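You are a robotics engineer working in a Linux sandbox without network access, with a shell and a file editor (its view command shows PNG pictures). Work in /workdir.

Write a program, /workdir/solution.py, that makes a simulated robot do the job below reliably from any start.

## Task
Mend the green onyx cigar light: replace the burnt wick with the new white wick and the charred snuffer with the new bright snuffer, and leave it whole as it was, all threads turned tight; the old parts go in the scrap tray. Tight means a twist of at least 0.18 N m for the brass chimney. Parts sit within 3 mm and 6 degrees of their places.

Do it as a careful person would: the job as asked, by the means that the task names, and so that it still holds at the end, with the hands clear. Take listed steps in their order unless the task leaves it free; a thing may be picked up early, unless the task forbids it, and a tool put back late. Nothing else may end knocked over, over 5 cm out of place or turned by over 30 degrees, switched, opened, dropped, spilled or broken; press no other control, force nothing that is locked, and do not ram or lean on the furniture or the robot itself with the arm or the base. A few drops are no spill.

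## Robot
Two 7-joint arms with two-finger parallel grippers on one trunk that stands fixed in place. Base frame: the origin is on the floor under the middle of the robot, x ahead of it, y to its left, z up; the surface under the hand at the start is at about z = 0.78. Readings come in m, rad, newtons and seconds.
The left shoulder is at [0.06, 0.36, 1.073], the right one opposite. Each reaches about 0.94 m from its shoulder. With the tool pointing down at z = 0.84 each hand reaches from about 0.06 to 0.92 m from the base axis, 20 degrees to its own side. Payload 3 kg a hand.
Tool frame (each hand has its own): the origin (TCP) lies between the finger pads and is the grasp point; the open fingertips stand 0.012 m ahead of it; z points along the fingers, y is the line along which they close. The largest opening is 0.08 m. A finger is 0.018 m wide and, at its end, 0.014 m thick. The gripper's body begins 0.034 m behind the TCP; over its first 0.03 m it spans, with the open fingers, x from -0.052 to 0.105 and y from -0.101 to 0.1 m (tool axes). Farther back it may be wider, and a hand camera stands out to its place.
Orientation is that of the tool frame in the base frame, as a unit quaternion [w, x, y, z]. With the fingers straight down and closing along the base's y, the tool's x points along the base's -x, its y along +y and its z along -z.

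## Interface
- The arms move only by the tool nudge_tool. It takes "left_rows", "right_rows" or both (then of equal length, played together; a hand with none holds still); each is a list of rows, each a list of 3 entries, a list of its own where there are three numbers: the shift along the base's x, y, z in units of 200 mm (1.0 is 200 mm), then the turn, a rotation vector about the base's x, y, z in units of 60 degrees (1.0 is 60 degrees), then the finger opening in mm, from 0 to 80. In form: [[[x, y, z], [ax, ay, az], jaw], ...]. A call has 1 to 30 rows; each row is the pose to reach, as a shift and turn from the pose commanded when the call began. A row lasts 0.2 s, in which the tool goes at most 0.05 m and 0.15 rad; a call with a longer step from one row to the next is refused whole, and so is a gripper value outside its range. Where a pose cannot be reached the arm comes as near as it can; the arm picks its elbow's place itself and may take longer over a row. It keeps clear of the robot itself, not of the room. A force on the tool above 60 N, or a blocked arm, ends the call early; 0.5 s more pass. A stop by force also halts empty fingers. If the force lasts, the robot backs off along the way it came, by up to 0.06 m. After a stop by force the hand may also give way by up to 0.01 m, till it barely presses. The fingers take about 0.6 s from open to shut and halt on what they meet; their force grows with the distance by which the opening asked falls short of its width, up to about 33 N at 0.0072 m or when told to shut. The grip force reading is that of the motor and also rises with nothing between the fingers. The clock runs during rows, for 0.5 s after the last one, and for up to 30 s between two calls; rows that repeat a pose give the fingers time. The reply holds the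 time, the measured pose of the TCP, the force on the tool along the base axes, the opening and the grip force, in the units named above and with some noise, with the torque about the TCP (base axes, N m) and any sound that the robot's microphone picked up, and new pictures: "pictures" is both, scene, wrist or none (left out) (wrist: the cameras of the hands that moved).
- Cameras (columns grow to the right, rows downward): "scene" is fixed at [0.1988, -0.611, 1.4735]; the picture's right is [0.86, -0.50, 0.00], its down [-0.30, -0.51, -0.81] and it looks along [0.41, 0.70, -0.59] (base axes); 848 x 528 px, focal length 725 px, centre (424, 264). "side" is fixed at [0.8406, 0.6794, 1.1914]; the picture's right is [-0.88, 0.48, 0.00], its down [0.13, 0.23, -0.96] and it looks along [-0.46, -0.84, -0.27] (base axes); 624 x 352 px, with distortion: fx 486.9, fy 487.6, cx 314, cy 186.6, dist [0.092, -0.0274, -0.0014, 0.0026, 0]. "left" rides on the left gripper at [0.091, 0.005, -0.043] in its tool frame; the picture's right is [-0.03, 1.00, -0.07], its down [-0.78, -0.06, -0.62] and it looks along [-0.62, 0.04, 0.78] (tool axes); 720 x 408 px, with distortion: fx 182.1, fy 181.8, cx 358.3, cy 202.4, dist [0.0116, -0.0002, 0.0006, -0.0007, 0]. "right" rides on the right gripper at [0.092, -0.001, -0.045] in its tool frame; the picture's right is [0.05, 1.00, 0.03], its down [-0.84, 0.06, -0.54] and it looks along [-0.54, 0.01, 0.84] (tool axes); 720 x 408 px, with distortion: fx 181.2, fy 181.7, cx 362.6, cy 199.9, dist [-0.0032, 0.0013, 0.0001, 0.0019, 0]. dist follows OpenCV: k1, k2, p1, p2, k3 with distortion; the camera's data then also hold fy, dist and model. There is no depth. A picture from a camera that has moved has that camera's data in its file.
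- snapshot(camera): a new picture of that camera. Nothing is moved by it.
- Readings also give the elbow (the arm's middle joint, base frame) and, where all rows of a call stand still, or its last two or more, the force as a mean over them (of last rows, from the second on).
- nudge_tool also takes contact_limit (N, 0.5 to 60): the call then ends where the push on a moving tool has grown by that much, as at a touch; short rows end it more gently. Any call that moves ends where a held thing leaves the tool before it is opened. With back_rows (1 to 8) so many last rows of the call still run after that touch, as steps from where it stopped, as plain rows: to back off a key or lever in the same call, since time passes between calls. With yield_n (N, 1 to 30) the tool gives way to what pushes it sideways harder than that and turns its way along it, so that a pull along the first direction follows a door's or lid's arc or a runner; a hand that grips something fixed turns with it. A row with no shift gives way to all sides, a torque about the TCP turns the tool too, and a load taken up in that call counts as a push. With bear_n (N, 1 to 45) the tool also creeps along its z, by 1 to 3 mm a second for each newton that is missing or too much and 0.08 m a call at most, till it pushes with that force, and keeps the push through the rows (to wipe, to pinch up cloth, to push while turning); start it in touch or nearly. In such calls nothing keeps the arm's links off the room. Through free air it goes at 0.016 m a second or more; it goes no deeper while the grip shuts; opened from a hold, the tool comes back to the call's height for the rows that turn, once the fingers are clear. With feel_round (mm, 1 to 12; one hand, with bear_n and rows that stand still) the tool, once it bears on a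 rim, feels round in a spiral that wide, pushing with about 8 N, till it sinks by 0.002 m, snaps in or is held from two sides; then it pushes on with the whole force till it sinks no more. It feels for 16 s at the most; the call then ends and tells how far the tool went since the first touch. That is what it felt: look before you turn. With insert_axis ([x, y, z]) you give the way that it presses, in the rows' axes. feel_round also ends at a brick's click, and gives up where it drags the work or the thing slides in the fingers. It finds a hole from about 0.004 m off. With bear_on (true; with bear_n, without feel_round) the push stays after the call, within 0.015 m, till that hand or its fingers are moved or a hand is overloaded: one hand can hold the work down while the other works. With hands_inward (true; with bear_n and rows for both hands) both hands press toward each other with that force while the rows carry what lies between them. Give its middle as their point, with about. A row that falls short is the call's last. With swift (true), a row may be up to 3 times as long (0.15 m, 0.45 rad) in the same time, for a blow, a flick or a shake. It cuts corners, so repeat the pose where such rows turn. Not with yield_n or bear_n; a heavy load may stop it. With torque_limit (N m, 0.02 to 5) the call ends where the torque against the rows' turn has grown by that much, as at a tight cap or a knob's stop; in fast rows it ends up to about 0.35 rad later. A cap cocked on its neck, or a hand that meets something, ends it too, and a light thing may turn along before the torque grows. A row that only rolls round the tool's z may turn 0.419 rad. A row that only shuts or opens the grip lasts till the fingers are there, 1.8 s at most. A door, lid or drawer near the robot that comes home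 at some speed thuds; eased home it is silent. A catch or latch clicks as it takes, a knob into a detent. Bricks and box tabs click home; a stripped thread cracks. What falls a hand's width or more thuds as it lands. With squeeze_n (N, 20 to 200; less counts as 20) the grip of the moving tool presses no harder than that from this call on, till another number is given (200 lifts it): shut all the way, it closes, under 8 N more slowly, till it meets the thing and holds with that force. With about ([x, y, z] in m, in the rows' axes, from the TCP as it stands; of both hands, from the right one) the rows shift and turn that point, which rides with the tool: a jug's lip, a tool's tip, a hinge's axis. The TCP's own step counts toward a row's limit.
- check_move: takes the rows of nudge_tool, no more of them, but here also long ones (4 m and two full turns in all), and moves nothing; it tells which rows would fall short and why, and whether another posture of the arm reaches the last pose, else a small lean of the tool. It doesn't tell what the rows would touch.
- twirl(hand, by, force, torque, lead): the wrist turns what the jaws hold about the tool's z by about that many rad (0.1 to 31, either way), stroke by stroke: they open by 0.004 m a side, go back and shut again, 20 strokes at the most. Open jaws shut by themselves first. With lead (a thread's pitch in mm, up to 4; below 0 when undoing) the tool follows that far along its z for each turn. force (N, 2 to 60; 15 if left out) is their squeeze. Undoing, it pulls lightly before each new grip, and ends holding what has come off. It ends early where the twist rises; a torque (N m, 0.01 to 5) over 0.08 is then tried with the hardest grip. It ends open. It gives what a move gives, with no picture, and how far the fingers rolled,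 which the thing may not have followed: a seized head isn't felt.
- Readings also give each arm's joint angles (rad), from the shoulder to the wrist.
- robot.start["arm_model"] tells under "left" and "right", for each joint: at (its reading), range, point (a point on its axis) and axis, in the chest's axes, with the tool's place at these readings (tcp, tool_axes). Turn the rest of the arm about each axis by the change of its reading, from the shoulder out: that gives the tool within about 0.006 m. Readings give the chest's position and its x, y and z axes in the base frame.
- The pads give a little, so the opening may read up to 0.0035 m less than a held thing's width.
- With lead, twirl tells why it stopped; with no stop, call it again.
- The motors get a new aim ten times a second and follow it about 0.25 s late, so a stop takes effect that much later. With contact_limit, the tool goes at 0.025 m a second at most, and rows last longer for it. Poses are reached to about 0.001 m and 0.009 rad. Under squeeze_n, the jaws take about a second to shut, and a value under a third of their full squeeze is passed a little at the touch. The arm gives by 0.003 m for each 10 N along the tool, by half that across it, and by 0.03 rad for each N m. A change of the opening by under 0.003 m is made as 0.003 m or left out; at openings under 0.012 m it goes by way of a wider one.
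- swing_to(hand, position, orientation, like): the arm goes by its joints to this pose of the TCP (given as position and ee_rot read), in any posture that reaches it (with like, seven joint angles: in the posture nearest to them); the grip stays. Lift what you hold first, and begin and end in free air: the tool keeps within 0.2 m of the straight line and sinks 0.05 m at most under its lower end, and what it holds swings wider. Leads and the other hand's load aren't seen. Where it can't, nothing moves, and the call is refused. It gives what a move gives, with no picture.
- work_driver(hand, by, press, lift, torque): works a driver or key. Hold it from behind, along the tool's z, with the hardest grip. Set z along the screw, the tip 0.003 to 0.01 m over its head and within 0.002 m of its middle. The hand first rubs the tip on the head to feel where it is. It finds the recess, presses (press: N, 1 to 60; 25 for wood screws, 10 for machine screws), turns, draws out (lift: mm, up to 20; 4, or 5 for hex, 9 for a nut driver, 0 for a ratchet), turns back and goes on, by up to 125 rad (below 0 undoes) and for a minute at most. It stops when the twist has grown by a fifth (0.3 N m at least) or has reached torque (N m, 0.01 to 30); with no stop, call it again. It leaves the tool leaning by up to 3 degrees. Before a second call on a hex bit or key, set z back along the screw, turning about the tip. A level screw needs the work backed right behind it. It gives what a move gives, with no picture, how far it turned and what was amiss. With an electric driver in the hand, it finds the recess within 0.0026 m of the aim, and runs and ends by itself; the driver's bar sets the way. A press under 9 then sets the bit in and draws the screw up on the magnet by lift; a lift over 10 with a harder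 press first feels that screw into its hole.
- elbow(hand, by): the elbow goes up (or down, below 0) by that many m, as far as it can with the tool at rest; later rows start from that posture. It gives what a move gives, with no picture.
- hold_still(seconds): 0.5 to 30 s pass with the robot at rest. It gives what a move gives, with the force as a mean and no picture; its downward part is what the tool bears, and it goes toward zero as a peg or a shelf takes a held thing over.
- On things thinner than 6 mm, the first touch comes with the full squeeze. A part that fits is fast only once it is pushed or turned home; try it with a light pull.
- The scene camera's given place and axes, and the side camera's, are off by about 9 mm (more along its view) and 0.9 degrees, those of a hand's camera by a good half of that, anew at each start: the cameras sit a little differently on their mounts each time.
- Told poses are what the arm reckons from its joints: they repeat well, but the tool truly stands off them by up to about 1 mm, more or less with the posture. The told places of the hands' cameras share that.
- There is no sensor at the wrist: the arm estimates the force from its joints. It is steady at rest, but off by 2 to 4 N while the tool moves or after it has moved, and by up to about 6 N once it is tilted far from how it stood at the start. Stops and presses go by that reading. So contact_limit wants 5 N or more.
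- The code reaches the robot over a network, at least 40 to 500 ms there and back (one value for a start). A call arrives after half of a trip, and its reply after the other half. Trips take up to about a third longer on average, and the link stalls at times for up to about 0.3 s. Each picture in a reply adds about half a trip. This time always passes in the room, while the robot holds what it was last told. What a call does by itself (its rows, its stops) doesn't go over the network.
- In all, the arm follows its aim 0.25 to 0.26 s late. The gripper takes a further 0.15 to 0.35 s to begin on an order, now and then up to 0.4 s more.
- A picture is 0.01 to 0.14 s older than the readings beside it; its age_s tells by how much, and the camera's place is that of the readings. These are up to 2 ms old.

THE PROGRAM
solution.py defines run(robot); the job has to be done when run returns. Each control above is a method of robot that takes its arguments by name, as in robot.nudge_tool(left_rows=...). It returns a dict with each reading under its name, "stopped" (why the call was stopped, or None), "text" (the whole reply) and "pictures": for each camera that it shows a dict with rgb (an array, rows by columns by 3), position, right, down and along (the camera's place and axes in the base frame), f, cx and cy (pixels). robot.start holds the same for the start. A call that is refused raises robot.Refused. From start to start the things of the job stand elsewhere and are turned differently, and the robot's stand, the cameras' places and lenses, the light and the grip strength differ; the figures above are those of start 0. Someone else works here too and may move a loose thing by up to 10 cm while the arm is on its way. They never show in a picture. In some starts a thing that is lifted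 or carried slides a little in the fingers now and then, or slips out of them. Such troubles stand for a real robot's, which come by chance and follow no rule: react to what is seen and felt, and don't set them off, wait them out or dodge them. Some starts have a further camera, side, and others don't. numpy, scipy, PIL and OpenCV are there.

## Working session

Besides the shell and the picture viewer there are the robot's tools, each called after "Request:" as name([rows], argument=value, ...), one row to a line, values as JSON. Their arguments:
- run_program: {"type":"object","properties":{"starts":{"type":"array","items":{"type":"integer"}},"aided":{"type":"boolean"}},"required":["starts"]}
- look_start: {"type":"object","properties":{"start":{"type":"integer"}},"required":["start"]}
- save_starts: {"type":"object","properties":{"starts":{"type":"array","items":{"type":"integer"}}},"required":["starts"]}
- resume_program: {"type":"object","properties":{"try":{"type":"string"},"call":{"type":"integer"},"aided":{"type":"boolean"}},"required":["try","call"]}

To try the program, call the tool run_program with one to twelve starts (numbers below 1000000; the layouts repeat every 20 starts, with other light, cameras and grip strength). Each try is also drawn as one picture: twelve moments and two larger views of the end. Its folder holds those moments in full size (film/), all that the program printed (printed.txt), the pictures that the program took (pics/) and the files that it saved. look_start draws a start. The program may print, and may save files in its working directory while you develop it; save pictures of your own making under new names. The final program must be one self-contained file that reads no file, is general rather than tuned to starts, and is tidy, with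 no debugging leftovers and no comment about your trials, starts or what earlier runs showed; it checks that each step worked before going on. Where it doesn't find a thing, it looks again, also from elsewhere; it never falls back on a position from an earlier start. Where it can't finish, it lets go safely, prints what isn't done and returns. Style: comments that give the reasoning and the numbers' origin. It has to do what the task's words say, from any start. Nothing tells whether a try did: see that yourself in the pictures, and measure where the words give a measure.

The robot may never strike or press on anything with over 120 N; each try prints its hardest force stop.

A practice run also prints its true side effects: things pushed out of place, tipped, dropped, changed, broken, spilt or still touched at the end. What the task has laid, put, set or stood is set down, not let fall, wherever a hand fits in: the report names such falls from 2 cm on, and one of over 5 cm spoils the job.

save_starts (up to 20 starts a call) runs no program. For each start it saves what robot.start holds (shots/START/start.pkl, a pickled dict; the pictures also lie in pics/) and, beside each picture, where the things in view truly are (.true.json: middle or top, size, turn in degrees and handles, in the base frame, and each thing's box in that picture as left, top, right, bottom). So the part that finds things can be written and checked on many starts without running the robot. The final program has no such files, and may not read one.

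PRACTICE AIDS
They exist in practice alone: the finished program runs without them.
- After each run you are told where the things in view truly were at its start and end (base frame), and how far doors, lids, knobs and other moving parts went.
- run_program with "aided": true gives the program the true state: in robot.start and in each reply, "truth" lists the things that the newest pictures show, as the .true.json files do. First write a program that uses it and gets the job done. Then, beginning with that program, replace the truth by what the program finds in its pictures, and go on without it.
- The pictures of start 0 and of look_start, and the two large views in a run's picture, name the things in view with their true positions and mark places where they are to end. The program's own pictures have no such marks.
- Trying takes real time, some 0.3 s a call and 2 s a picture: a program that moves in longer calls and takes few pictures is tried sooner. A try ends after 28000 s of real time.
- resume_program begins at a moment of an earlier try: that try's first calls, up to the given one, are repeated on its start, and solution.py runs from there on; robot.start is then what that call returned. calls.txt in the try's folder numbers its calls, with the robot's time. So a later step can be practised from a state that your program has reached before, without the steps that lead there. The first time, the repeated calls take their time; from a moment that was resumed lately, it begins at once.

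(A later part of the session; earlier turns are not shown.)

```bash
cd /workdir && cat src/50_hands.py src/60_planning.py
```

```text
# ------------------------------------------------------------------- hands

class Rig:
    """The robot, its newest readings and its two hands."""

    def __init__(self, robot):
        self.robot, self.readings, self.sounds = robot, dict(robot.start), ""
        self.right, self.left = Hand(self, "right"), Hand(self, "left")
        self.right.other, self.left.other = self.left, self.right
        self.hands = (self.right, self.left)

    def call(self, control, **arguments):
        try:
            reply = getattr(self.robot, control)(**arguments)
        except self.robot.Refused as refusal:
            raise Trouble(f"{control} was refused: {refusal}") from refusal
        self.readings.update(reply)
        self.sounds += str(reply.get("heard") or "")
        if "left the tool" in (reply.get("stopped") or ""):
            raise Dropped("the part left the fingers")
        return reply

    def move(self, paths, **options):
        """Moves the hands along their equally long paths; ends at the first stop."""
        paths = {hand: [hand.pose, *path] for hand, path in paths.items()}
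        count = min(map(len, paths.values())) - 1
        for first in range(0, count, 30):       # a call takes 30 rows
            rows = {f"{hand.name}_rows": [hand.row(path[first], pose)
                                          for pose in path[first + 1:first + 31]]
                    for hand, path in paths.items()}
            reply = self.call("nudge_tool", **rows, **options)
            if reply["stopped"]:
                break
            if "out of reach" in reply["text"]:
                raise Trouble("the arm fell short")
        return reply

    def push(self, ways, sound):
        """Has each hand push its way, ever harder, till a sound is heard; tells whether it was.

        The arms are springs, so a force is set by aiming that much farther. It
        rises to 50 N: fits take up to 42, and the arm stops itself at 60.
        """
        idle = {hand: (hand.pose, hand.reading("contact_force")) for hand in ways}

        def aim_at(force):
            missing = {hand: force * way + hand.reading("contact_force") - idle[hand][1]
                       for hand, way in ways.items()}
            return self.move({hand: [hand.pose + Hand.GIVE * missing[hand]] for hand in ways})

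        try:
            for force in range(6, 64, 3):
                reply = aim_at(min(force, 50))
                log("push", *[f"{(h.pose.p - idle[h][0].p) / MM} {h.reading('contact_force') - idle[h][1]}" for h in ways])  # DEV
                if sound in str(reply.get("heard")):
                    return True
                if reply["stopped"] or any(np.linalg.norm(hand.pose.p - idle[hand][0].p) > 0.008
                                           for hand in ways):
                    break
            return False
        finally:
            for _ in range(3):
                aim_at(0)

    def picture(self, camera):
        return self.call("snapshot", camera=camera)["pictures"][camera]


class Hand:
    GIVE = 0.3 * MM     # for each newton

    def __init__(self, rig, name):
        self.rig, self.name, self.other = rig, name, None
        self.side = 1 if name == "left" else -1
        start = rig.readings
        self.arm = Arm(start["arm_model"][name],
                       Pose(start["chest position"], np.array(start["chest axes"]).T))
        self.eye = self.pose.inverse() * View(start["pictures"][name]).told
        self.mount = None       # its camera's true seat, once found
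        self.jaw = self.gap     # the opening that is asked for
        self.load = None        # the held part, with its pose in the tool frame
        # In front of its shoulder the hand is out of the other's way.
        self.rest = Pose(self.arm.shoulder + (0.28, 0.04 * self.side, 0.05), tool_down(np.pi))

    def reading(self, key):
        return np.array(self.rig.readings[f"{self.name}_{key}"], float)

    @property
    def pose(self):
        return Pose(self.reading("position"),
                    Rotation.from_quat(np.roll(self.reading("ee_rot"), -1)).as_matrix())

    @property
    def gap(self):
        return float(self.reading("finger_gap"))

    def body(self):
        return gripper(self.pose, self.gap)

    def cloud(self):
        """Points on the hand and the forearm."""
        ball = Arm.LINK_RADIUS * unit(grid(*[(-1, 0, 1)] * 3))
        return np.vstack([self.body().cloud(),
                          *(self.arm.links(self.reading("joint angles"))[:, None] + ball)])

    def row(self, start, pose):
        return [((pose.p - start.p) / 0.2).tolist(),
                (turn_vector(pose.R @ start.R.T) / (60 * DEG)).tolist(),
                float(np.clip(self.jaw / MM, 0, 80))]

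    def move(self, path, **options):
        return self.rig.move({self: path}, **options)

    def go(self, pose, step=0.04):
        """Straight to a pose through free air."""
        self.cross(between(self.pose, pose, step))

    def cross(self, path):
        stop = self.move(path + path[-1:])["stopped"]       # one more row lets the arm catch up
        if stop:
            raise Trouble(f"the {self.name} hand was stopped on its way: {stop}")

    def feel(self, pose, slow=0.008):
        """Toward a pose till something is touched; returns how far (m) it fell short.

        A stop comes 0.25 s late, so the last stretch goes at 7 mm a second,
        which adds some 6 N to the 5 N that the arm can tell from its friction.
        """
        start = self.pose
        near = pose + min(slow, np.linalg.norm(start.p - pose.p)) * unit(start.p - pose.p)
        self.move(between(start, near, 0.005) + between(near, pose, 0.0014), contact_limit=5)
        return float((pose.p - self.pose.p) @ unit(pose.p - start.p))

    def roll(self, angle, rise=0.0, step=0.4, **options):
        """Rolls the tool about its own z, by step a row; tells whether it was stopped."""
        start, count = self.pose, int(abs(angle) / step) + 1
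        return bool(self.move([Pose(start.p + t * rise * Z, start.R @ turn(t * angle * Z))
                               for t in np.arange(1, count + 1) / count], **options)["stopped"])

    @property
    def wrist(self):
        """How far the tool is rolled from the middle of the last joint's range."""
        return self.reading("joint angles")[6] - (self.arm.low[6] + self.arm.high[6]) / 2

    def set_jaw(self, gap, squeeze=200):
        self.jaw = gap
        self.move([self.pose], squeeze_n=squeeze)

    def held(self):
        return self.load.at(self.pose * self.load.pose)

    def look(self):
        screens = [self.body()] + ([self.held()] if self.load else [])
        return View(self.rig.picture(self.name), self.mount, screens)


class Space:
    """What one hand has to keep clear of, and the ways through it."""

    CLUTTER_HEIGHT = 0.19   # m: swabs and tools stand this high beside and behind the board
    MARGINS = np.array([1] * 6 + [5] * 7)   # mm, for the fingers and for the rest of the hand

    def __init__(self, bench, hand, *but, others=None):
        """All things but those named count, and the other arm unless others take its place."""
        self.bench, self.hand, self.shared = bench, hand, bool(others)
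        others = [hand.other] if others is None else others
        self.points = np.vstack([thing.cloud() for thing in bench.things(*but) + others])

    def room(self, pose, gap):
        """The mm that the hand has to spare at this pose, up to 20."""
        boxes = gripper_boxes(round(gap / MM))
        corners = pose.outer(boxes.corners * MM)
        over_floor = (corners[..., 2] - self.bench.floor(corners)).min(1) / MM - self.MARGINS
        if over_floor[:6].min() < -0.3:     # the fingertips have to go all but down to the floor
            return over_floor.min()
        local = pose.inner(self.points) / MM
        near = local[(abs(local - (28, 0, -110)) < (105, 127, 145)).all(1)]
        return min(20, over_floor[6:].min(), (boxes.distances(near) - self.MARGINS).min())

    def exposure(self, pose):
        """How far (m) the hand reaches into where clutter may stand."""
        corners = pose.outer(gripper_boxes(0).corners[6:].reshape(-1, 3) * MM)
        board = self.bench.board
        x, y, z = board.inner(corners).T
        beyond = np.maximum(x - BOARD_HALF[0], abs(y) - BOARD_HALF[1]) * board.scale
        return np.minimum(beyond, self.CLUTTER_HEIGHT - z * board.scale).max(initial=0)

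    def costs(self, poses, gaps, spare=0):
        """How awkward each pose is; inf where it touches something or is out of reach."""
        rooms = np.array(list(map(self.room, poses, np.broadcast_to(gaps, len(poses)))))
        costs = np.full(len(poses), np.inf)
        # Where both hands work together, each wrist has to keep to its own side.
        sides = np.array([-self.hand.side * unit(pose.axis[:2])[1] for pose in poses])
        free = np.flatnonzero((rooms > spare) & ((sides > 0.35) | (not self.shared)))
        if len(free):
            postures, strains = self.hand.arm.postures([poses[i] for i in free])
            for i, posture, strain in zip(free, postures, strains):
                if self.links_clear(posture):
                    costs[i] = strain + 6 / (rooms[i] + 1) + (self.exposure(poses[i]) / 0.05) ** 2
        return costs

    def links_clear(self, posture):
        links = self.hand.arm.links(posture)
        return (links[:, 2].min() - self.bench.board.pose.p[2] > Arm.LINK_RADIUS
                and np.linalg.norm(self.points - links[:, None], axis=2).min() > Arm.LINK_RADIUS)

    def is_free(self, path):
        """Whether the hand and its load have 6 mm to spare all along the path."""
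        gap, load = max(self.hand.gap, self.hand.jaw), self.hand.load
        if load:
            cloud = load.cloud() / MM
            bounds = Boxes(np.c_[cloud.min(0), cloud.max(0)])
            if any(bounds.distances(pose.inner(self.points) / MM)[0] < 6
                   or load.at(pose * load.pose).underside < self.bench.floor(pose.p) + 6 * MM
                   for pose in path):
                return False
        return all(self.room(pose, gap) > 6 for pose in path)

    def route(self, goal):
        """The lowest way up, across and down that is free: what slips out falls least."""
        start, arm = self.hand.pose, self.hand.arm
        easiest = arm.postures([goal])[1][0]
        exposure = max(self.exposure(start), self.exposure(goal), 0.03) + 0.01
        for rise in (0, 0.02, 0.04, 0.06, 0.09, 0.12, 0.16, 0.2, 0.25):
            level = min(start.p[2], goal.p[2]) + rise
            a, b = (pose + max(0, level - pose.p[2]) * Z for pose in (start, goal))
            for whole_turns in (0, 1, -1):
                path = between(start, a) + between(a, b, 0.04, whole_turns) + between(b, goal)
                postures = arm.follow(self.hand.reading("joint angles"), path)
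                if postures is None or arm.strain(postures[-1]) > easiest + 0.8:
                    continue
                across = [a] + between(a, b, 0.01, whole_turns)
                if (max(map(self.exposure, across)) < exposure and self.is_free(across)
                        and all(map(self.links_clear, postures))):
                    return path
        return None

    def travel(self, goal):
        """Takes the hand through free air to goal."""
        hand = self.hand
        path = self.route(goal)
        if path is None:
            # The arm needs another posture. A swing may sag by 5 cm, so it is made high up.
            level = self.bench.board.pose.p[2] + self.CLUTTER_HEIGHT + 0.1
            a, b = (pose + max(0, level - pose.p[2]) * Z for pose in (hand.pose, goal))
            log("swing")  # DEV
            hand.go(a)
            quaternion = np.roll(Rotation.from_matrix(b.R).as_quat(), 1)
            hand.rig.call("swing_to", hand=hand.name, position=b.p.tolist(),
                          orientation=quaternion.tolist(),
                          like=hand.arm.postures([goal])[0][0].tolist())
            path = between(hand.pose, goal)
        hand.cross(path)


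# ---------------------------------------------------------------- planning

ROLLS = np.arange(0, 360, 15) * DEG
# Angles between the hand and a part's axis. Above 0 the camera is on the low
# side of an upright part, which runs out of room sooner.
PITCHES = (0, 20, -20, 35, -35, 55, -55, 65, -70, 75, -80, -90, -97)
FINGERTIP, HALF_PAD = 0.012, 0.009


class Grip:
    """A way to hold a part: the tool's pose in the part's frame, the width there, a cost."""

    def __init__(self, pose, width, cost, least=None):
        self.pose, self.width, self.cost = pose, width, cost
        self.opening = width + 0.01             # leaves 5 mm on each side
        self.least = least or width - 0.0035    # the pads give by that much

    def around(self, place):
        """Tool poses for the part in this place; it is round, so any side will do."""
        return [place * Pose(R=turn(roll * Z)) * self.pose for roll in ROLLS]


def side_grips(part, pitches=PITCHES, height=None):
    """Grips across a part's axis.

    The pads' lowest corner is at the part's grip height. They reach up to 6 mm
    past its axis, but stay 1.3 mm short of a floor that it may lie on.
    """
    grips = []
    for pitch in np.array(pitches) * DEG:
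        sine, cosine = abs(np.sin(pitch)), abs(np.cos(pitch))
        past = np.clip(part.lathe.radius * part.scale - 1.3 * MM - HALF_PAD * cosine, 0, 6 * MM * sine)
        tip = (((height or part.grip_height) * part.scale + HALF_PAD * sine) * Z
               - past * np.sign(pitch) * X)
        R = tool_down(0, pitch)
        grips.append(Grip(Pose(tip - FINGERTIP * R[:, 2], R), 2 * part.grip_radius * part.scale,
                          2 * abs(pitch)))
    return grips


def knob_grips(snuffer, firm):
    """Grips for pulling at a snuffer; its body tapers, so they take its knob.

    The firm ones come from the side and reach past the knob till it lies at
    the pads' rear edge, which bites and holds some 40 percent more.
    """
    grips = []
    for pitch in np.array((-70, 70, -80) if firm else (0, 12, -12, 22, -22)) * DEG:
        R = tool_down(0, pitch)
        knob = np.array((5.5 * np.sign(pitch), 0, -6) if firm else (0, 0, 6.5)) * MM
        grips.append(Grip(Pose(KNOB_HEIGHT * snuffer.scale * Z - R @ knob, R),
                          2 * KNOB_RADIUS * snuffer.scale, 2 * abs(pitch)))
    return grips


def squeezed(part):
    """A part, given in the tool frame, once the pads have set it straight between them."""
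    axis = part.pose.axis
    pinch = part.pose.p - (part.pose.p @ axis) * axis       # on its axis, nearest to the TCP
    R = turn(shortest_turn(axis, axis * (1, 0, 1)))
    return part.at(Pose(pinch * (1, 0, 1) + R @ (part.pose.p - pinch), R @ part.pose.R))


def cheapest(space, poses, gaps, extra=0.0):
    """The cost and the pose of the best choice; of equals, the one with least turning."""
    if not poses:
        return np.inf, None
    now = space.hand.pose.R
    costs = (space.costs(poses, gaps) + extra
             + [0.1 * np.linalg.norm(turn_vector(pose.R @ now.T)) for pose in poses])
    return costs.min(), poses[costs.argmin()]


def plan_put(space, grip, goals):
    """The best tool pose that brings a held part to one of the (cost, pose) goals."""
    return cheapest(space, [pose for _, goal in goals for pose in grip.around(goal)],
                    grip.opening, np.repeat([cost for cost, _ in goals], len(ROLLS)))


def plan_pick(space, part, grips, put_cost):
    """The cost, tool pose and grip that are best for taking a part and then putting it."""
    best = np.inf, None, None
    for grip in grips:
        if grip.cost + 0.6 < best[0]:       # even the easiest two poses cost 0.6
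            cost, pose = cheapest(space, grip.around(part.pose), grip.opening, grip.cost)
            if cost < best[0]:
                cost += put_cost(grip)
            if cost < best[0]:
                best = cost, pose, grip
    return best


def plan_pinch(space, part):
    """Like plan_pick, but with any hold at all, to lift a part out of a tight spot.

    The hand need not stand square to the part: the closing pads turn it.
    """
    cloud, floor = part.cloud(), max(part.underside, space.bench.floor(part.middle))
    poses, widths, costs = [], [], []
    for azimuth, lean, aside in itertools.product(
            ROLLS, np.array((0, 18, -18, 32, -32, -45)) * DEG, np.array((0, 5, -5, 11, -11)) * MM):
        R = tool_down(azimuth, lean)
        # The pads' lowest corner stays 2 mm off the floor, under the part's middle.
        corner = np.array([*part.middle[:2], floor + 2 * MM]) + aside * heading(azimuth)
        pose = Pose(corner - R @ (HALF_PAD * np.sign(lean), 0, FINGERTIP), R)
        pose = pose + np.sign(lean) * (1 - abs(lean) / (45 * DEG)) * HALF_PAD * heading(azimuth)
        x, y, z = pose.inner(cloud).T
        if np.count_nonzero((abs(x) < HALF_PAD - 3 * MM) & (z < FINGERTIP)) > len(cloud) / 5:
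            across = y[abs(x) < HALF_PAD + 0.015 * abs(np.sin(lean)) + 2 * MM]
            poses.append(pose + R[:, 1] * (across.min() + across.max()) / 2)
            widths.append(np.ptp(across))
            costs.append(2 * abs(lean) + (aside / 0.005) ** 2 + widths[-1] / 0.02)
    cost, pose = cheapest(space, poses, np.array(widths) + 0.01, costs)
    return cost, pose, Grip(part.pose.inverse() * pose, widths[poses.index(pose)], 0, 3 * MM)


def plan_pull(bench, hand, part, grips, put_cost):
    """Like plan_pick, with a pose for the other hand low on the chimney under the part.

    Should that hand slide, its fingers come to bear on the tank's shoulder.
    """
    chimney = bench.chimney
    jump = 0.02 * Z     # the arm springs up by this much when the snuffer lets go
    holding = side_grips(chimney, (40, 48, -60, -70, -80, -90), height=1.5)
    holds, gap = [pose for grip in holding for pose in grip.around(chimney.pose)], holding[0].opening
    costs = Space(bench, hand.other, chimney, others=[part.at(part.pose + jump)]).costs(holds, gap)
    best = np.inf, None, None, None
    for i in np.argsort(costs)[:20]:
        if costs[i] + 2 < best[0]:
            space = Space(bench, hand, part, others=[gripper(holds[i], gap)])
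            cost, pose, grip = plan_pick(space, part, grips, put_cost)
            if cost + costs[i] < best[0]:
                best = cost + costs[i], pose, grip, holds[i]
    return best


def distances_to_things(bench, spots, *but):
    """How far each spot is, seen from above, from whatever stands on the board."""
    points = np.vstack([thing.cloud() for thing in bench.things(*but)] + bench.felt)
    return cKDTree(points[:, :2]).query(np.asarray(spots)[..., :2])[0]


def parking_spots(bench, part):
    """Free spots on the felt with their costs: roomy, not far, and apart from each other."""
    spots = bench.board.outer(grid(np.arange(-70, 71, 10), np.arange(-170, 171, 10), [0]))
    room = distances_to_things(bench, spots, part)
    way = np.linalg.norm(spots - bench.lighter.pose.p, axis=1)
    costs = 100 * np.maximum(0.045 - room, 0) + 8 * abs(way - 0.11)
    chosen = []
    for i in np.argsort(costs):
        if (room[i] > 0.024 and bench.floor(spots[i]) < spots[i, 2] + 2 * MM
                and all(np.linalg.norm(spots[i] - spot) > 0.04 for _, spot in chosen)):
            chosen.append((costs[i], spots[i]))
    return chosen[:4]


def parking_goals(bench, part, tilts=None):
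    """Places where a part can wait: standing if it can be, but a wick lying."""
    tilts = tilts or ([90] if part.lathe is WICK else [tilt for tilt in part.rests if tilt <= 90])
    return [(cost + tilt / 10, part.resting(spot, tilt * DEG, azimuth).pose)
            for tilt in tilts for cost, spot in parking_spots(bench, part)[:2 if tilt else 4]
            for azimuth in (ROLLS[::4] if tilt else [0])]


def seat_goals(bench, part):
    return [(0.0, bench.seated(part).pose)]


def tray_goals(bench, part):
    """Free places toward either end of the tray; a snuffer had better stand.

    A wick is let go with its tail on the floor and its middle 1 cm above it.
    """
    tray = bench.tray
    tilts = (0, 56) if part.lathe is SNUFFER else (70,)
    choices = [part.resting(tray.outer((0, y, TRAY_FLOOR)), tilt * DEG, tray.pose.yaw + azimuth)
               for y in (-24, 24) for tilt in tilts for azimuth in (ROLLS[::3] if tilt else [0])]
    rooms = distances_to_things(bench, [choice.cloud() for choice in choices], part).min(1)
    return [(0.01 / room + 2 * (choice.pose.tilt - tilts[0] * DEG), choice.pose)
            for choice, room in zip(choices, rooms) if room > 0.005]


def aimed(hand, R, target, height, steepen=0.0):
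    """The tool pose with axes R, this high over target, whose camera looks at it."""
    sight, eye = R @ hand.eye.axis - steepen * Z, R @ hand.eye.p
    return Pose(target - eye + sight * (height + eye[2]) / sight[2], R)


def viewpoints(space, part, slant):
    """Tool poses for two close, unhidden looks at a part from well different sides, if any.

    An upright hand looks down at 55 degrees; slant makes its look that much flatter.
    """
    bench, hand = space.bench, space.hand
    target = np.array([*part.middle[:2], max(part.middle[2], part.top - 0.015)])
    choices = list(itertools.product(ROLLS[::2], (0, 20 * DEG, -20 * DEG), (0.045, 0.08, 0.12)))
    poses = [aimed(hand, tool_down(azimuth, slant + lean), target, part.top - target[2] + height)
             for azimuth, lean, height in choices]
    eyes = np.array([pose.outer(hand.eye.p) for pose in poses])
    probes = part.cloud()[::8] + 0.002 * Z
    hidden = [np.any([thing.hides(probes, eye) for thing in bench.things(part)], 0).mean()
              for eye in eyes]
    costs = (space.costs(poses, 0.08, spare=6) + 8 * np.array(hidden)
             + [2 * abs(lean) + 25 * height for _, lean, height in choices])
    sights, chosen, now = unit(target - eyes), [], hand.pose
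    for _ in range(2):
        i = np.argmin(costs + [0.3 * np.linalg.norm(turn_vector(pose.R @ now.R.T)) for pose in poses])
        if not np.isfinite(costs[i]):
            return []
        now = poses[i]
        chosen.append(now)
        costs = costs + 8 * np.maximum(0.8 - np.linalg.norm(sights - sights[i], axis=1), 0)
    return chosen
```

```bash
cd /workdir && cat src/65_looking.py
```

```text
# ----------------------------------------------------------------- looking

class Lookout:
    """Keeps the bench up to date from the hands' pictures."""

    # Camera azimuth and lean in degrees, and how far to the hand's own side it looks (m).
    # Both angles vary widely, which is what reveals the camera's mount.
    SURVEY = ((180, -10, 0.06), (120, -10, 0.08), (60, -15, 0.05),
              (150, 20, 0.05), (180, -30, 0.0), (225, 10, 0.02))
    SURE = 0.5      # half of a thing's edges borne out; chance gives 0

    def __init__(self, rig, bench):
        self.rig, self.bench = rig, bench
        self.lighter_views = []     # close ones, as long as the lighter has not been touched

    def use(self, hand):
        """Clears the way for a hand; returns the space that it then has."""
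        other = hand.other
        if np.linalg.norm(other.pose.p - other.rest.p) > 0.03:
            Space(self.bench, other).travel(other.rest)
        return Space(self.bench, hand)

    def survey(self, hand):
        """Six views of the whole work place from above its clutter."""
        space, middle, views = self.use(hand), self.bench.board.pose.p, []
        if not hand.load:
            hand.jaw = 0.08
        for azimuth, lean, aside in self.SURVEY:
            pose = aimed(hand, tool_down(hand.side * azimuth * DEG, lean * DEG),
                         middle + (0.03, hand.side * aside, 0), Space.CLUTTER_HEIGHT + 0.03, 0.6)
            nearer = np.arange(0, 0.2, 0.03)
            cost, pose = cheapest(space, [pose + way * unit((hand.rest.p - pose.p) * (1, 1, 0))
                                          for way in nearer], 0.08, 10 * nearer)
            if np.isfinite(cost):
                space.travel(pose)
                views.append(hand.look())
        if not hand.mount:
            hand.mount = find_mount(views, middle - BOARD_THICKNESS * MM * Z)
            for view in views:
                view.pose = view.told * hand.mount
        return views

    def close_views(self, part, hands=None, slant=0.0):
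        """Two close views of a part by the first hand that can get them, and that hand."""
        for hand in hands or self.rig.hands:
            if viewpoints(self.use(hand), part, slant):
                if not hand.mount:
                    self.survey(hand)
                space, views, hand.jaw = self.use(hand), [], 0.08
                for pose in viewpoints(space, part, slant):
                    space.travel(pose)
                    views.append(hand.look())
                return views, hand
        return [], None

    # --- the things that stay

    def find_board(self):
        pictures = self.rig.robot.start["pictures"]
        views = [View(pictures[name]) for name in ("scene", "left", "right")]
        for ahead in (0.5, 0.6, 0.42):
            for hand in self.rig.hands:     # at the height they start at, which is clear
                hand.go(Pose((ahead, 0.24 * hand.side, hand.pose.p[2]), tool_down(np.pi, -15 * DEG)))
                views.append(hand.look())
            with contextlib.suppress(Trouble):
                self.bench.board.pose, self.bench.board.scale = find_felt(views)
                return
        raise Trouble("the board was not found")

    def find_lighter(self, views):
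        bench = self.bench
        pose, scale = find_felt(views)
        boards = [fit([bench.board.at(pose * Pose(R=turn(half * Z)), scale)], views, (),
                      0.01, 0.02, (0, 0, 0.1), 0.1) for half in (0, np.pi)]
        board, = max(boards, key=lambda board: match(board, views))
        bench.board.pose, bench.board.scale = board.pose, board.scale
        lighter = bench.lighter.at(Pose(board.outer(LIGHTER_ON_BOARD), board.pose.R), board.scale)
        bench.set_lighter(best_shift([lighter], views, 0.105, 0.003).pose, board.scale)
        log("board", match([board], views), board.scale / MM, err(board))  # DEV
        self.refit_lighter(views, 0.002, 0.01)

    def refit_lighter(self, views, height=0.0, growth=0.0):
        """Follows the lighter, which has play in its cleats."""
        bench = self.bench
        whole = fit([bench.lighter, *bench.stack], views, [bench.board], 0.003,
                    (0.005, 0.005, height), (0, 0, 0.03), growth)
        shift = whole[0].pose.p - bench.lighter.pose.p
        log("lighter", len(views), match(whole, views[-1:], [bench.board]), shift / MM, err(whole[0]))  # DEV
        if match(whole, views[-1:], [bench.board]) < 0.4 * self.SURE:
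            raise Moved("the lighter is not where it was")
        bench.board.pose = bench.board.pose + shift * (Z if growth else 1)
        bench.set_lighter(whole[0].pose, whole[0].scale)

    def find_tray(self, views):
        tray, score = find_tray(self.bench, views)
        log("tray", score, err(tray))  # DEV
        if score < self.SURE:
            raise Trouble("the tray was not found")
        self.bench.tray = tray

    def tray_has_moved(self, hand):
        """Looks whether the tray is still under the hand, and finds it anew if not."""
        tray, view = self.bench.tray, hand.look()
        screens = self.bench.things(tray)
        seen = fit([tray], [view], screens, 0.003, (0.002, 0.002, 0), (0, 0, 0.03))
        log("tray there", match(seen, [view], screens))  # DEV
        if match(seen, [view], screens) > self.SURE / 2:
            return False
        self.find_tray(self.survey(hand))
        return True

    def find_things(self, hand):
        """Finds everything from afar, and the lighter from close by as well."""
        bench, views = self.bench, self.survey(hand)
        self.find_lighter(views)
        self.find_tray(views)
        for part in (bench.new_snuffer, bench.new_wick):
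            if part not in bench.stack:
                found = find_part(bench, part, views)
                part.pose = found[0][0].pose if found else None
                log(part.name, [round(s, 2) for _, s in found[:4]], err(part))  # DEV
        self.refit_lighter(views + self.close_views(bench.seated(bench.chimney))[0], 0.002, 0.01)

    # --- the parts

    def inspect(self, part):
        """Looks at where a part belongs, from so low that it would stand out against the room."""
        self.lighter_views, _ = self.close_views(self.bench.seated(part), slant=25 * DEG)
        self.refit_lighter(self.lighter_views)

    def look_at_seat(self, part):
        """Finds out whether a part is the top one on the lighter, and how it sits there."""
        bench = self.bench
        if part in bench.stack:
            bench.stack.remove(part)
        part.pose = bench.seated(part).pose
        self.inspect(part)
        seat, screens = bench.seated(part), bench.things(part)
        fits = [fit([seat.at(seat.pose + rise * MM * Z)], self.lighter_views, screens,
                    0.002, 0.002, (0.05, 0.05, 0)) for rise in (0, 4, 8, 12)]
        scores = [match(seen, self.lighter_views, screens) for seen in fits]
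        seen, = fits[np.argmax(scores)]
        log("seat", part.name, np.array(scores), (seen.middle - seat.middle) / MM, seen.pose.tilt / DEG, err(seen))  # DEV
        if max(scores) > 0.6 * self.SURE:
            part.pose = seen.pose
            bench.stack.append(part)

    def guesses(self, part, views):
        """Where a part may be: where it was, elsewhere in the newest views, or farther off."""
        if part.pose:
            fall = part.underside - self.bench.floor(part.middle)
            yield part.at(part.pose + -fall * (fall > 0.02) * Z)
        for hand in (None, *self.rig.hands):
            wider, tried = self.survey(hand) if hand else views, []
            for guess, score in find_part(self.bench, part, wider) if wider else ():
                if (score > 0.6 * self.SURE and len(tried) < 3
                        and all(np.linalg.norm(guess.middle - spot) > 0.02 for spot in tried)):
                    tried.append(guess.middle)
                    log("guess", score, err(guess))  # DEV
                    yield guess

    def locate(self, part, hands=None):
        """Finds a loose part exactly, from close by; returns the views and whose they are."""
        bench, views = self.bench, []
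        for guess in self.guesses(part, views):
            part.pose = guess.pose
            views[:], hand = self.close_views(part, hands)
            spot = np.array([*part.middle[:2], bench.floor(part.middle)])
            tries = [try_rest(bench, part, spot, tilt * DEG, views) for tilt in part.rests]
            same, score = settle(bench, part, views)
            # A ring looks much alike both ways up: in doubt it has stayed as it was.
            seen, score = max(tries + [(same, score + 0.1 * (score > self.SURE))],
                              key=lambda pair: pair[1])
            log("locate", part.name, np.array([s for _, s in tries]), score, tone_step(seen, views), err(seen))  # DEV
            if score > self.SURE:
                part.pose = seen.pose
                return views, hand
            part.pose = None
        raise Trouble(f"the {part.name} was not found")

    def confirm(self, part, views):
        """Checks in the newest of the views that a loose part is where it is thought to be."""
        seen, _ = settle(self.bench, part, views)
        score = likeness(self.bench, seen, views[-1:])
        log("confirm", part.name, score, (seen.middle - part.middle) / MM, err(seen))  # DEV
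        if score < self.SURE / 2:
            raise Trouble(f"the {part.name} is not where it was")
        part.pose = seen.pose
```

```bash
cd /workdir && cat src/70_job.py; cat dev/wrap.py dev/rec.py dev/build.py dev/sub.py dev/lg
```

```text
# ----------------------------------------------------------------- the job

class Job:
    HOVER = 0.03        # m between the TCP and a part for the last look
    STROKE = 4.4        # rad: the wrist's range, less 0.65 at either stop
    TWIST = 0.27        # N m: half as much again as is asked for, for the reading's error
    TRIES = 7

    def __init__(self, robot):
        self.rig, self.bench = Rig(robot), Bench()
        self.eyes = Lookout(self.rig, self.bench)
        self.pulls = 0

    # --- taking

    def plan(self, part, planner):
        """The first hand for which the planner finds a way, and that way; else None."""
        for hand in self.rig.hands:
            cost, *choice = planner(Space(self.bench, hand, part, others=[]))
            log("plan", part.name, hand.name, cost)  # DEV
            if np.isfinite(cost):
                return hand, *choice
        return None

    def plan_take(self, part, goals):
        """The hand, tool pose and grip to take a part to one of the goals, if there are any.

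        For a snuffer that has to be pulled off, a pose for the other hand comes last.
        """
        fixed, places = part in self.bench.stack, goals(self.bench, part)

        def planner(space):
            put_cost = lru_cache(lambda grip: plan_put(space, grip, places)[0])
            if fixed and part.lathe is SNUFFER:
                return plan_pull(self.bench, space.hand, part, knob_grips(part, self.pulls), put_cost)
            pitches = (0,) if fixed and part.lathe is CHIMNEY else PITCHES
            return plan_pick(space, part, side_grips(part, pitches), put_cost)

        return self.plan(part, planner)

    def approach(self, part, grips):
        """Brings a hand over a part on the lighter; returns the hand, its pose there, the grip."""
        choice = self.plan(part, lambda space: plan_pick(space, part, grips, lambda grip: 0))
        if not choice:
            raise Trouble(f"no hand can get at the {part.name}")
        hand, pose, grip = choice
        hand.jaw = grip.opening
        return hand, self.hover(hand, part, pose), grip

    def hover(self, hand, part, pose, views=()):
        """Goes to just above a grip and looks again; returns the grip as it is then."""
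        grip = part.pose.inverse() * pose
        self.eyes.use(hand).travel(pose + (part.top + self.HOVER - pose.p[2]) * Z)
        if part in self.bench.stack:
            self.eyes.refit_lighter(self.eyes.lighter_views + [hand.look()])
            self.eyes.lighter_views = []
        else:
            self.eyes.confirm(part, [*views, hand.look()])
        return part.pose * grip

    def close_on(self, hand, part, pose, grip):
        if hand.feel(pose) > 0.002:
            raise Trouble(f"the fingers met something on the way to the {part.name}")
        off = (hand.pose.p - pose.p) / MM  # DEV
        hand.set_jaw(0)
        log("grip", part.name, hand.name, "pitch", angle_between(-pose.axis, part.pose.axis) / DEG, "off", off, "gap", (hand.gap - grip.width) / MM, hand.reading("contact_force"), "G", hand.reading("gripper_force"))  # DEV
        if not grip.least < hand.gap < grip.width + 0.002:
            raise Trouble(f"the fingers did not close on the {part.name}")

    def pull_off(self, hand, hold):
        """Pulls the snuffer off while the other hand holds the chimney down.

        The snuffer's catch may be several times stronger than the lighter's weight.
        """
        other, chimney = hand.other, self.bench.chimney
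        back, grip = hold + -0.06 * hold.axis, side_grips(chimney)[0]
        other.jaw = grip.opening
        self.pulls += 1
        Space(self.bench, other).travel(back)
        try:
            self.close_on(other, chimney, hold, grip)
            self.rig.push({hand: Z, other: -Z}, "pop")
            if hand.feel(hand.pose + 0.012 * Z, 0) > 0.003 or hand.gap < 0.005:
                raise Trouble("the snuffer did not come off")
        finally:
            other.set_jaw(grip.opening)
            other.go(back)

    def stroke(self, hand, point, sense, squeeze):
        """Grips the chimney anew at point and turns it one stroke in (sense 1) or out (-1)."""
        hand.set_jaw(side_grips(self.bench.chimney)[0].opening)
        hand.roll(-sense * self.STROKE / 2 - hand.wrist)
        hand.go(Pose(point, tool_down(hand.pose.yaw)))
        hand.set_jaw(0, squeeze)
        hand.roll(sense * self.STROKE, -sense * self.lead(self.STROKE))

    def lead(self, angle):
        """How far the chimney travels while it is turned by this angle."""
        return min(angle / (2 * np.pi), THREAD_TURNS) * THREAD_PITCH * self.bench.lighter.scale

    def unscrew(self, hand):
        """Turns the chimney till it can be lifted without the lighter, which weighs some 7 N."""
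        start = hand.pose.p
        for turned in np.arange(12) * self.STROKE:
            self.stroke(hand, start + self.lead(turned) * Z, -1, 200)
            if turned + self.STROKE > 2 * np.pi * THREAD_TURNS:
                hand.go(hand.pose)
                down, force = hand.pose, hand.reading("contact_force")[2]
                hand.go(down + 0.004 * Z, MM)
                log("lift", hand.reading("contact_force")[2] - force, force)  # DEV
                if hand.reading("contact_force")[2] > force - 2.5:
                    return
                hand.go(down, MM)
        raise Trouble("the chimney did not come off")

    def take(self, part, goals):
        """Takes a part up with a hand that can bring it to one of the goals."""
        bench, fixed = self.bench, part in self.bench.stack
        views, looker = ((), None) if fixed else self.eyes.locate(part)
        choice = self.plan_take(part, goals)
        if not choice and not fixed:
            self.make_room(part, views, looker)
            views, looker = self.eyes.locate(part)
            choice = self.plan_take(part, goals)
        return self.lift(part, choice, views, looker)

    def make_room(self, part, views, looker):
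        """Moves a loose part to a free spot, and stands it up if that can be done."""
        goals = parking_goals
        choice = self.plan_take(part, goals)
        if not choice:
            goals = partial(parking_goals, tilts=[part.pose.tilt / DEG])
            choice = self.plan(part, lambda space: plan_pinch(space, part))
        self.set_down(self.lift(part, choice, views, looker), part, goals)

    def lift(self, part, choice, views, looker):
        """Grips a part as planned and raises it clear; returns the hand."""
        if not choice:
            raise Trouble(f"no hand can get at the {part.name}")
        bench, fixed = self.bench, part in self.bench.stack
        hand, pose, grip, *holds = choice
        pose, *holds = (part.pose.inverse() * each for each in (pose, *holds))
        if looker is hand.other:        # the two arms' reckonings differ by a millimetre or two
            views, _ = self.eyes.locate(part, (hand, looker))
        hand.jaw = grip.opening
        self.close_on(hand, part, self.hover(hand, part, part.pose * pose, views), grip)
        load = squeezed(part.at(hand.pose.inverse() * part.pose))
        if holds:
            self.pull_off(hand, part.pose * holds[0])
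        elif fixed and part is bench.chimney:
            self.unscrew(hand)
        rise = 0.012 + (bench.summit(part) - load.at(hand.pose * load.pose).underside) * fixed
        if hand.feel(hand.pose + max(rise, 0.002) * Z, 0) > 0.003:
            raise Trouble(f"the {part.name} is stuck")
        hand.load, part.pose = load, None
        if fixed:
            bench.stack.remove(part)
        return hand

    # --- putting

    def carry(self, hand, part, goals, over):
        """Brings the held part to just above the best goal; returns the tool's pose there."""
        space, gap = self.eyes.use(hand), hand.gap
        cost, pose = plan_put(space, Grip(hand.load.pose.inverse(), gap, 0), goals(self.bench, part))
        if not np.isfinite(cost):
            raise Trouble(f"the {hand.name} hand cannot put the {part.name} there")
        space.travel(pose + over * Z)
        if hand.gap < max(gap - 0.005, 0.003):
            raise Dropped("the fingers have closed on nothing")
        return pose

    def withdraw(self, hand, top):
        """Opens the fingers a little and raises them above the height top."""
        hand.load = None
        hand.set_jaw(max(hand.jaw, hand.gap + 0.01))
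        hand.go(hand.pose + max(top + self.HOVER - hand.pose.p[2], 0) * Z, 0.01)

    def set_down(self, hand, part, goals):
        bench = self.bench
        # An early touch means that something is in the way; if it is so elsewhere too,
        # the part has slid in the fingers.
        for allowed in (0.006, 0.015, 0.03):
            pose = self.carry(hand, part, goals, 0.03)
            if goals is tray_goals and self.eyes.tray_has_moved(hand):
                pose = self.carry(hand, part, goals, 0.03)
            hand.look()  # DEV
            log("held", part.name, err(hand.held()))  # DEV
            hand.feel(pose + -0.008 * Z, 0.015)
            log("set down", (hand.pose.p - pose.p)[2] / MM, hand.reading("contact_force"))  # DEV
            if hand.pose.p[2] < pose.p[2] + allowed:
                break
            bench.felt.append(hand.held().middle)
            hand.go(pose + 0.04 * Z)
        else:
            raise Trouble(f"there is no free place for the {part.name}")
        part.pose = hand.held().pose
        self.withdraw(hand, part.top)
        self.eyes.confirm(part, [hand.look()])

    def shift(self, part, goals):
        self.set_down(self.take(part, goals), part, goals)

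    def insert(self, hand, part):
        bench = self.bench
        depth = bench.summit() - bench.seated(part).underside
        pose = self.carry(hand, part, seat_goals, depth + 0.012)
        self.eyes.lighter_views = []
        hand.look()  # DEV
        log("held", part.name, err(hand.held()))  # DEV
        hand.go(pose + (depth + 0.003) * Z)
        if hand.feel(pose + -0.006 * Z, 0.022) < 0.0015:
            hand.feel(pose + (depth + 0.012) * Z, 0)
            raise Moved("nothing was felt where the seat should be")
        deep_enough = pose.p[2] + (part.proud + 2) * part.scale
        log("insert", part.name, (hand.pose.p - pose.p) / MM, hand.reading("contact_force"))  # DEV
        if hand.pose.p[2] > deep_enough:
            hand.move([hand.pose], bear_n=8, feel_round=4, insert_axis=[0, 0, -1])
            log("felt", (hand.pose.p - pose.p) / MM)  # DEV
        if hand.pose.p[2] > deep_enough:
            hand.feel(pose + (depth + 0.012) * Z, 0)
            raise Trouble(f"the {part.name} did not go in")
        bench.stack.append(part)
        part.pose = bench.seated(part).pose + part.proud * part.scale * Z
        self.withdraw(hand, part.top)

    def tighten(self):
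        """Screws the chimney down with a light grip, then tries it with a firm one.

        Its knurl has flats, over which the pads lose and regain their hold, so
        the slow turn spans a whole flat (30 degrees). The torque has to rise
        three times running, as a single rise may be an error of the reading.
        """
        chimney = self.bench.chimney
        hand, start, grip = self.approach(chimney, side_grips(chimney, (0,)))
        self.close_on(hand, chimney, start, grip)
        whole = 2 * np.pi * THREAD_TURNS
        end = start.p + (self.bench.seated(chimney).pose.p - chimney.pose.p) * Z
        for turned in np.arange(10) * self.STROKE:
            self.stroke(hand, np.maximum(start.p - self.lead(turned) * Z, end), 1, 20)
            log("stroke", hand.reading("contact_force"), hand.reading("wrist_torque")[2])  # DEV
            if turned + self.STROKE > whole:
                hand.set_jaw(grip.opening)
                hand.roll(-hand.wrist)
                hand.go(Pose(end, tool_down(hand.pose.yaw)))
                hand.set_jaw(0, 40)
                if all(hand.roll(angle, step=0.015, torque_limit=self.TWIST) for angle in (0.7, 0.2, 0.1)):
                    log("tight", hand.wrist, hand.reading("gripper_force"))  # DEV
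                    self.withdraw(hand, chimney.top)
                    return
        raise Trouble("the chimney did not become tight")

    def press(self, snuffer):
        """Presses the snuffer home, with the fingertips on its dome to both sides of the knob."""
        hand, pose, grip = self.approach(snuffer, knob_grips(snuffer, False))
        hand.feel(pose + 0.002 * Z)
        hand.set_jaw(grip.width + 0.002)
        hand.feel(pose + -0.007 * Z)
        self.rig.push({hand: -Z}, "snap")
        self.withdraw(hand, snuffer.top)

    # --- the steps; each does only what is still to be done

    def scrap(self, part):
        if not self.bench.in_tray(part):
            self.shift(part, tray_goals)
        if not self.bench.in_tray(part):
            raise Trouble(f"the {part.name} did not stay in the tray")

    def park(self, part):
        if part in self.bench.stack:
            self.shift(part, parking_goals)

    def mount(self, part):
        bench = self.bench
        if not bench.sits(part, home=False):
            self.park(part)
            if not self.eyes.lighter_views:
                self.eyes.inspect(part)
            seat = bench.seated(part); log("absent", part.name, [round(match(fit([seat.at(seat.pose + r * Z)], self.eyes.lighter_views, bench.things(part), 0.002, 0.002, (0.05, 0.05, 0)), self.eyes.lighter_views, bench.things(part)), 2) for r in (0, .004, .008)])  # DEV
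            self.rig.sounds = ""
            self.insert(self.take(part, seat_goals), part)
        if part is bench.chimney:
            self.tighten()
        if part is bench.new_snuffer and "snap" not in self.rig.sounds:
            self.press(part)
        self.eyes.look_at_seat(part)
        if not bench.sits(part):
            raise Trouble(f"the {part.name} does not sit right")
        if part is bench.new_snuffer and "snap" not in self.rig.sounds:
            raise Trouble("the snuffer did not snap home")

    def recover(self, part, trouble):
        """Frees the hands and finds out where the part is now."""
        bench = self.bench
        for hand in self.rig.hands:
            if hand.load and not isinstance(trouble, Dropped):
                self.set_down(hand, part, parking_goals)
            elif hand.load:
                part.pose = hand.held().pose
            self.withdraw(hand, bench.summit())
        if isinstance(trouble, Moved):
            self.eyes.find_things(self.rig.right)
        if part.pose and np.linalg.norm(bench.lighter.inner(part.middle)[:2]) < ONYX_HALF / 2:
            self.eyes.look_at_seat(part)
        if part not in bench.stack:
            self.eyes.locate(part)

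    def persist(self, step, part):
        trouble = None
        for _ in range(self.TRIES):
            try:
                if trouble:
                    self.recover(part, trouble)
                return step(part)
            except Trouble as new_trouble:
                trouble = new_trouble
                log("TROUBLE", trouble)  # DEV
                print(f"Trouble with the {part.name}: {trouble}.")
        raise trouble

    def run(self):
        bench = self.bench
        self.eyes.find_board()
        self.eyes.find_things(self.rig.right)
        for step, part in ((self.scrap, bench.old_snuffer), (self.park, bench.chimney),
                           (self.park, bench.collar), (self.scrap, bench.old_wick),
                           (self.mount, bench.new_wick), (self.mount, bench.collar),
                           (self.mount, bench.chimney), (self.mount, bench.new_snuffer)):
            self.persist(step, part)
        for hand in self.rig.hands:
            self.eyes.use(hand)


def run(robot):
    Job(robot).run()
import pickle, traceback, time as _time
np.set_printoptions(precision=2, suppress=True, linewidth=200)
_LOG=[]; _CALLS=[]; ECHO=True
def log(*a):
    s=f'[{len(_CALLS)}] '+' '.join(f'{x:.2f}' if isinstance(x,(float,np.floating)) else str(x) for x in a); _LOG.append(s)
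    if ECHO: print(s)
def brief(r): return ' | '.join(l for l in r['text'].split('\n') if not l.startswith(('left_','chest','right_')))
def err(t):
    """estimate minus newest truth (mm), tilts"""
    if t is None or not t.pose: return ''
    name={'lighter':'onyx cigar light body','board':'green job board','collar':'steel wick collar','chimney':'brass chimney'}.get(t.name,t.name)
    for i,c in enumerate(_CALLS[::-1]):
        for x in (c[2].get('truth') or []) if c[0]=='snapshot' else []:
            if x['name']==name:
                if hasattr(t,'lathe'): return f"E{(t.outer(t.lathe.top/2*Z)-x['centre'])/MM} tilt {t.pose.tilt/DEG:.0f}/{x['tilt']} age{i}"
                return f"E{(t.pose.p-[*x['centre'][:2],x['foot_top_z'][0]+(name[:5]=='green')*11.5*t.scale])/MM}"
    return ''
_JOBS=[]; _init=Job.__init__
def _init2(s,robot): _init(s,robot); _JOBS.append(s)
Job.__init__=_init2
def _state():
    if not _JOBS: return None
    j=_JOBS[-1]; b=j.bench; P=lambda p:p and (p.p,p.R)
    return dict(things={t.name:(P(t.pose),t.scale) for t in (b.board,b.tray,b.lighter,*b.parts)},stack=[p.name for p in b.stack],hands={h.name:(P(h.mount),h.jaw,h.load and (h.load.name,P(h.load.pose))) for h in j.rig.hands})
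class _Rec:
    def __init__(s,r): s.r=r; s.start=r.start; s.Refused=r.Refused; s.first=s.slim(r.start)
    def slim(s,rep):
        rep=dict(rep); rep['pictures']={k:{**p,'rgb':cv2.imencode('.png',np.asarray(p['rgb']))[1]} for k,p in (rep.get('pictures') or {}).items()}; return rep
    def __getattr__(s,n):
        def f(**kw):
            try: rep=getattr(s.r,n)(**kw)
            except s.Refused as e: log('REFUSED',n,e); raise
            _CALLS.append((n,kw,s.slim(rep))); _CALLS[-1][2]['state']=_state()
            if rep.get('stopped') or rep.get('heard'): log('  ->',n,str(rep.get('stopped'))[:110],rep.get('heard') or '')
            return rep
        return f
_run=globals().get('run')
def run(robot):
    global ECHO
    ECHO=False; r=_Rec(robot); t=_time.process_time()
    try: _run(r)
    except Exception: print('CRASH',traceback.format_exc()[-330:]); _LOG.append(traceback.format_exc())
    finally:
        log('cpu',_time.process_time()-t)
        open('log.txt','w').write('\n'.join(_LOG)+'\n'); pickle.dump((r.first,_CALLS),open('calls.pkl','wb'))
import sys,pickle,glob,time; sys.path.insert(0,'/workdir/dev')
from sol import *
def fat(rep):
    rep=dict(rep); rep['pictures']={k:{**p,'rgb':cv2.imdecode(p['rgb'],1)} for k,p in rep['pictures'].items()}; return rep
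def load(d):
    """start, list of dict(call,cam,pic,tool,gap,truth)"""
    first,calls=pickle.load(open(f'/workdir/runs/{d}/calls.pkl','rb')); st=dict(first); T={t['name']:t for t in first.get('truth') or []}; S=[]
    for i,(n,kw,rep) in enumerate(calls):
        st.update(rep); T.update({t['name']:t for t in rep.get('truth') or []})
        for k,p in fat(rep)['pictures'].items():
            tool=Pose(st[k+'_position'],Rotation.from_quat(np.roll(st[k+'_ee_rot'],-1)).as_matrix()) if k in('left','right') else None
            S.append(dict(call=i+1,cam=k,pic=p,tool=tool,gap=st.get(k+'_finger_gap'),truth=dict(T),st=dict(st)))
    return fat(first),S
def view(s,mount=None): return View(s['pic'],mount,[gripper(s['tool'],s['gap'])] if s['tool'] else [])
def sheet(ims,cols,f='/workdir/v/a.jpg'):
    H=max(i.shape[0] for i in ims);W=max(i.shape[1] for i in ims); ims=[cv2.copyMakeBorder(i,0,H-i.shape[0],0,W-i.shape[1],0) for i in ims]
    while len(ims)%cols: ims.append(ims[0]*0)
    cv2.imwrite(f,np.vstack([np.hstack(ims[i:i+cols]) for i in range(0,len(ims),cols)]),[cv2.IMWRITE_JPEG_QUALITY,92])
def overlay(v,things,size=360,screens=(),label='',pad=1.25):
    c=v.project(np.vstack([t.cloud() for t in things])); c=c[c[:,0]>-900]
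    if not len(c): return np.zeros((size,size,3),'u1')
    m=(c.min(0)+c.max(0))/2; k=size/(np.ptp(c,axis=0).max()*pad)
    im=cv2.warpAffine(v.rgb[...,::-1],np.array([[k,0,size/2-k*m[0]],[0,k,size/2-k*m[1]]]),(size,size),flags=cv2.INTER_CUBIC)
    for t in things:
        P,_=t.edges(v.pose.p,[o for o in things if o is not t]+v.screens+list(screens))
        for p in (v.project(P)-m)*k+size/2: cv2.circle(im,tuple((p*8).astype(int)),8,(255,0,255),-1,cv2.LINE_AA,3)
    cv2.putText(im,str(label),(3,14),0,.5,(0,0,255),1); return im
import os
def survey(d):
    """calibrated survey views of an x_survey run + truth bench"""
    st,S=load(d); T=S[-1]['truth']; b=Bench(); o=T['onyx cigar light body']; g=T['green job board']; s=max(g['size'])/403
    b.set_lighter(Pose([*o['centre'][:2],o['foot_top_z'][0]],turn((o['yaw']+90)*DEG*Z)),s); b.board.pose=Pose([*g['centre'][:2],o['foot_top_z'][0]],b.lighter.pose.R); b.board.scale=s
    f=f'/workdir/runs/{d}/mount.pkl'
    if not os.path.exists(f):
        M={k:find_mount([view(x) for x in S[i:i+6]],b.board.pose.p-.011*Z) for k,i in(('left',2),('right',8))}; pickle.dump({k:(m.p,m.R) for k,m in M.items()},open(f,'wb'))
    M={k:Pose(*m) for k,m in pickle.load(open(f,'rb')).items()}
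    return b,[view(x,M[x['cam']]) for x in S[2:]],S[2:]
RUNS=[f'016_start{i}' for i in(0,1,2,5,7,12,13,19)]
def gridim(im,x0,y0,k,step=10,lab=2):
    """rows = first coord from x0, cols = second from y0, k px per mm"""
    im=np.ascontiguousarray(im.clip(0,255).astype('u1')); o=im.copy()
    for i in range(int(np.ceil(x0/step)),int((x0+im.shape[0]/k)/step)+1):
        r=int(round((i*step-x0)*k)); cv2.line(o,(0,r),(im.shape[1],r),(255,255,255),1)
    for i in range(int(np.ceil(y0/step)),int((y0+im.shape[1]/k)/step)+1):
        r=int(round((i*step-y0)*k)); cv2.line(o,(r,0),(r,im.shape[0]),(255,255,255),1)
    im=cv2.addWeighted(im,.8,o,.2,0)
    for i in range(-400,400,step*lab):
        cv2.putText(im,str(i),(0,int((i-x0)*k)+4),0,.38,(0,0,255)); cv2.putText(im,str(i),(int((i-y0)*k)-10,10),0,.38,(0,0,255))
    return im
def refine(make,x,cases,rounds=2,free=None):
    """coordinate descent on profile numbers; cases = [[part,views,screens]]"""
    x=np.array(x,float)
    def put(x):
        L=make(x)
        for c in cases: c[0]=c[0].at(c[0].pose); c[0].shapes=(*c[0].shapes[:-1],L); c[0].lathe=L
    def cost(x):
        put(x); t=n=0
        for p,V,sc in cases:
            for v in V:
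                P,px,nr,w=seen_edges([p],v,sc)
                if not len(P): continue
                k=v.focal[0]/np.linalg.norm(P.mean(0)-v.pose.p)*MM; win=max(1,.7*k); o,s=nearest_edges(v,px,nr,win); t+=(w*s*np.exp(-.5*(o/(.6*win))**2)).sum()*k; n+=w.sum()*k
        return -t/n
    for r in range(rounds):
        for i in free or range(len(x)):
            ds=np.array([-.8,-.4,-.2,0,.2,.4,.8])/(1+r*.5); cs=[cost(x+d*np.eye(len(x))[i])+.002*abs(d) for d in ds]; x[i]+=ds[np.argmin(cs)]
        print(round(cost(x),3),x)
        for c in cases: c[0]=fit([c[0]],c[1],c[2],.001,(.003,.003,.0005),(.03,.03,.1))[0]
    return x

from functools import lru_cache
@lru_cache(2)
def raw(d): return pickle.load(open(f'/workdir/runs/{d}/calls.pkl','rb'))
def job_at(d,call):
    """Job with the readings after that call and the beliefs at the next one"""
    first,calls=raw(d); st=fat(first)
    class R: start=st; Refused=KeyError
    j=Job(R); b=j.bench
    for n,kw,rep in calls[:call]: j.rig.readings.update(rep)
    s=calls[min(call,len(calls)-1)][2]['state']; P=lambda p:p and Pose(*p); N={t.name:t for t in (b.board,b.tray,b.lighter,*b.parts)}
    for n,t in N.items(): t.pose,t.scale=P(s['things'][n][0]),s['things'][n][1]
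    b.stack=[N[n] for n in s['stack']]
    for h in j.rig.hands:
        m,h.jaw,l=s['hands'][h.name]; h.mount=P(m); h.load=l and N[l[0]].at(P(l[1]))
    return j
def view_at(d,call):
    j=job_at(d,call-1); n,kw,rep=raw(d)[1][call-1]; h=getattr(j.rig,kw['camera']); m=h.mount or getattr(job_at(d,9999).rig,h.name).mount
    return View(fat(rep)['pictures'][h.name],m,[h.body()]+([h.held()] if h.load else []))
def shots(d,upto=9999): return [i+1 for i,c in enumerate(raw(d)[1][:upto]) if c[0]=='snapshot']
def lines(d,key): return [(int(l[1:l.index(']')]),l.strip()) for l in open(f'/workdir/runs/{d}/log.txt') if key in l and l[0]=='[']
def path(d):
    """(call, hand, pose, gap) for every row"""
    first,calls=raw(d); st=dict(first)
    for i,(n,kw,rep) in enumerate(calls):
        for h in('right','left'):
            p=Pose(st[h+'_position'],Rotation.from_quat(np.roll(st[h+'_ee_rot'],-1)).as_matrix())
            for r in kw.get(h+'_rows',[]): yield i+1,h,Pose(p.p+np.array(r[0])*.2,turn(np.array(r[1])*60*DEG)@p.R),max(r[2]*MM,st[h+'_finger_gap'])
        st.update(rep)
"""build.py [final] [extra.py]: src/*.py -> solution.py (dev build keeps '# DEV' lines and records replies)"""
import sys,glob
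final='final' in sys.argv
s=''.join(open(f).read() for f in sorted(glob.glob('/workdir/src/*.py')))
if final: s=''.join(l for l in s.splitlines(True) if not l.rstrip().endswith('# DEV'))
else:
    for f in sys.argv[1:]: s+='\n\n'+open(f).read()
    s+='\n\n'+open('/workdir/dev/wrap.py').read()
    open('/workdir/dev/sol.py','w').write(s)
open('/workdir/solution.py','w').write(s); print(len(s.splitlines()),'lines')
def sub(f,a,b,n=1):
    import glob; f,=glob.glob(f'/workdir/src/{f}*.py')
    s=open(f).read(); assert s.count(a)>=1,(f,a); assert n==0 or s.count(a)==n,(f,a,s.count(a)); open(f,'w').write(s.replace(a,b))
#!/bin/bash
# lg RUN [from-call] : compact log
awk -v f=${2:-0} '{c=substr($1,2)+0} c<f{next} /force on the tool changed/{next} / push /{n++; if(n%5) next} {print}' /workdir/runs/$1/log.txt | sed -e 's/  */ /g; s/\[ /[/g; s/ age0//; s/np.float64//g' | cut -c1-${3:-190}
```

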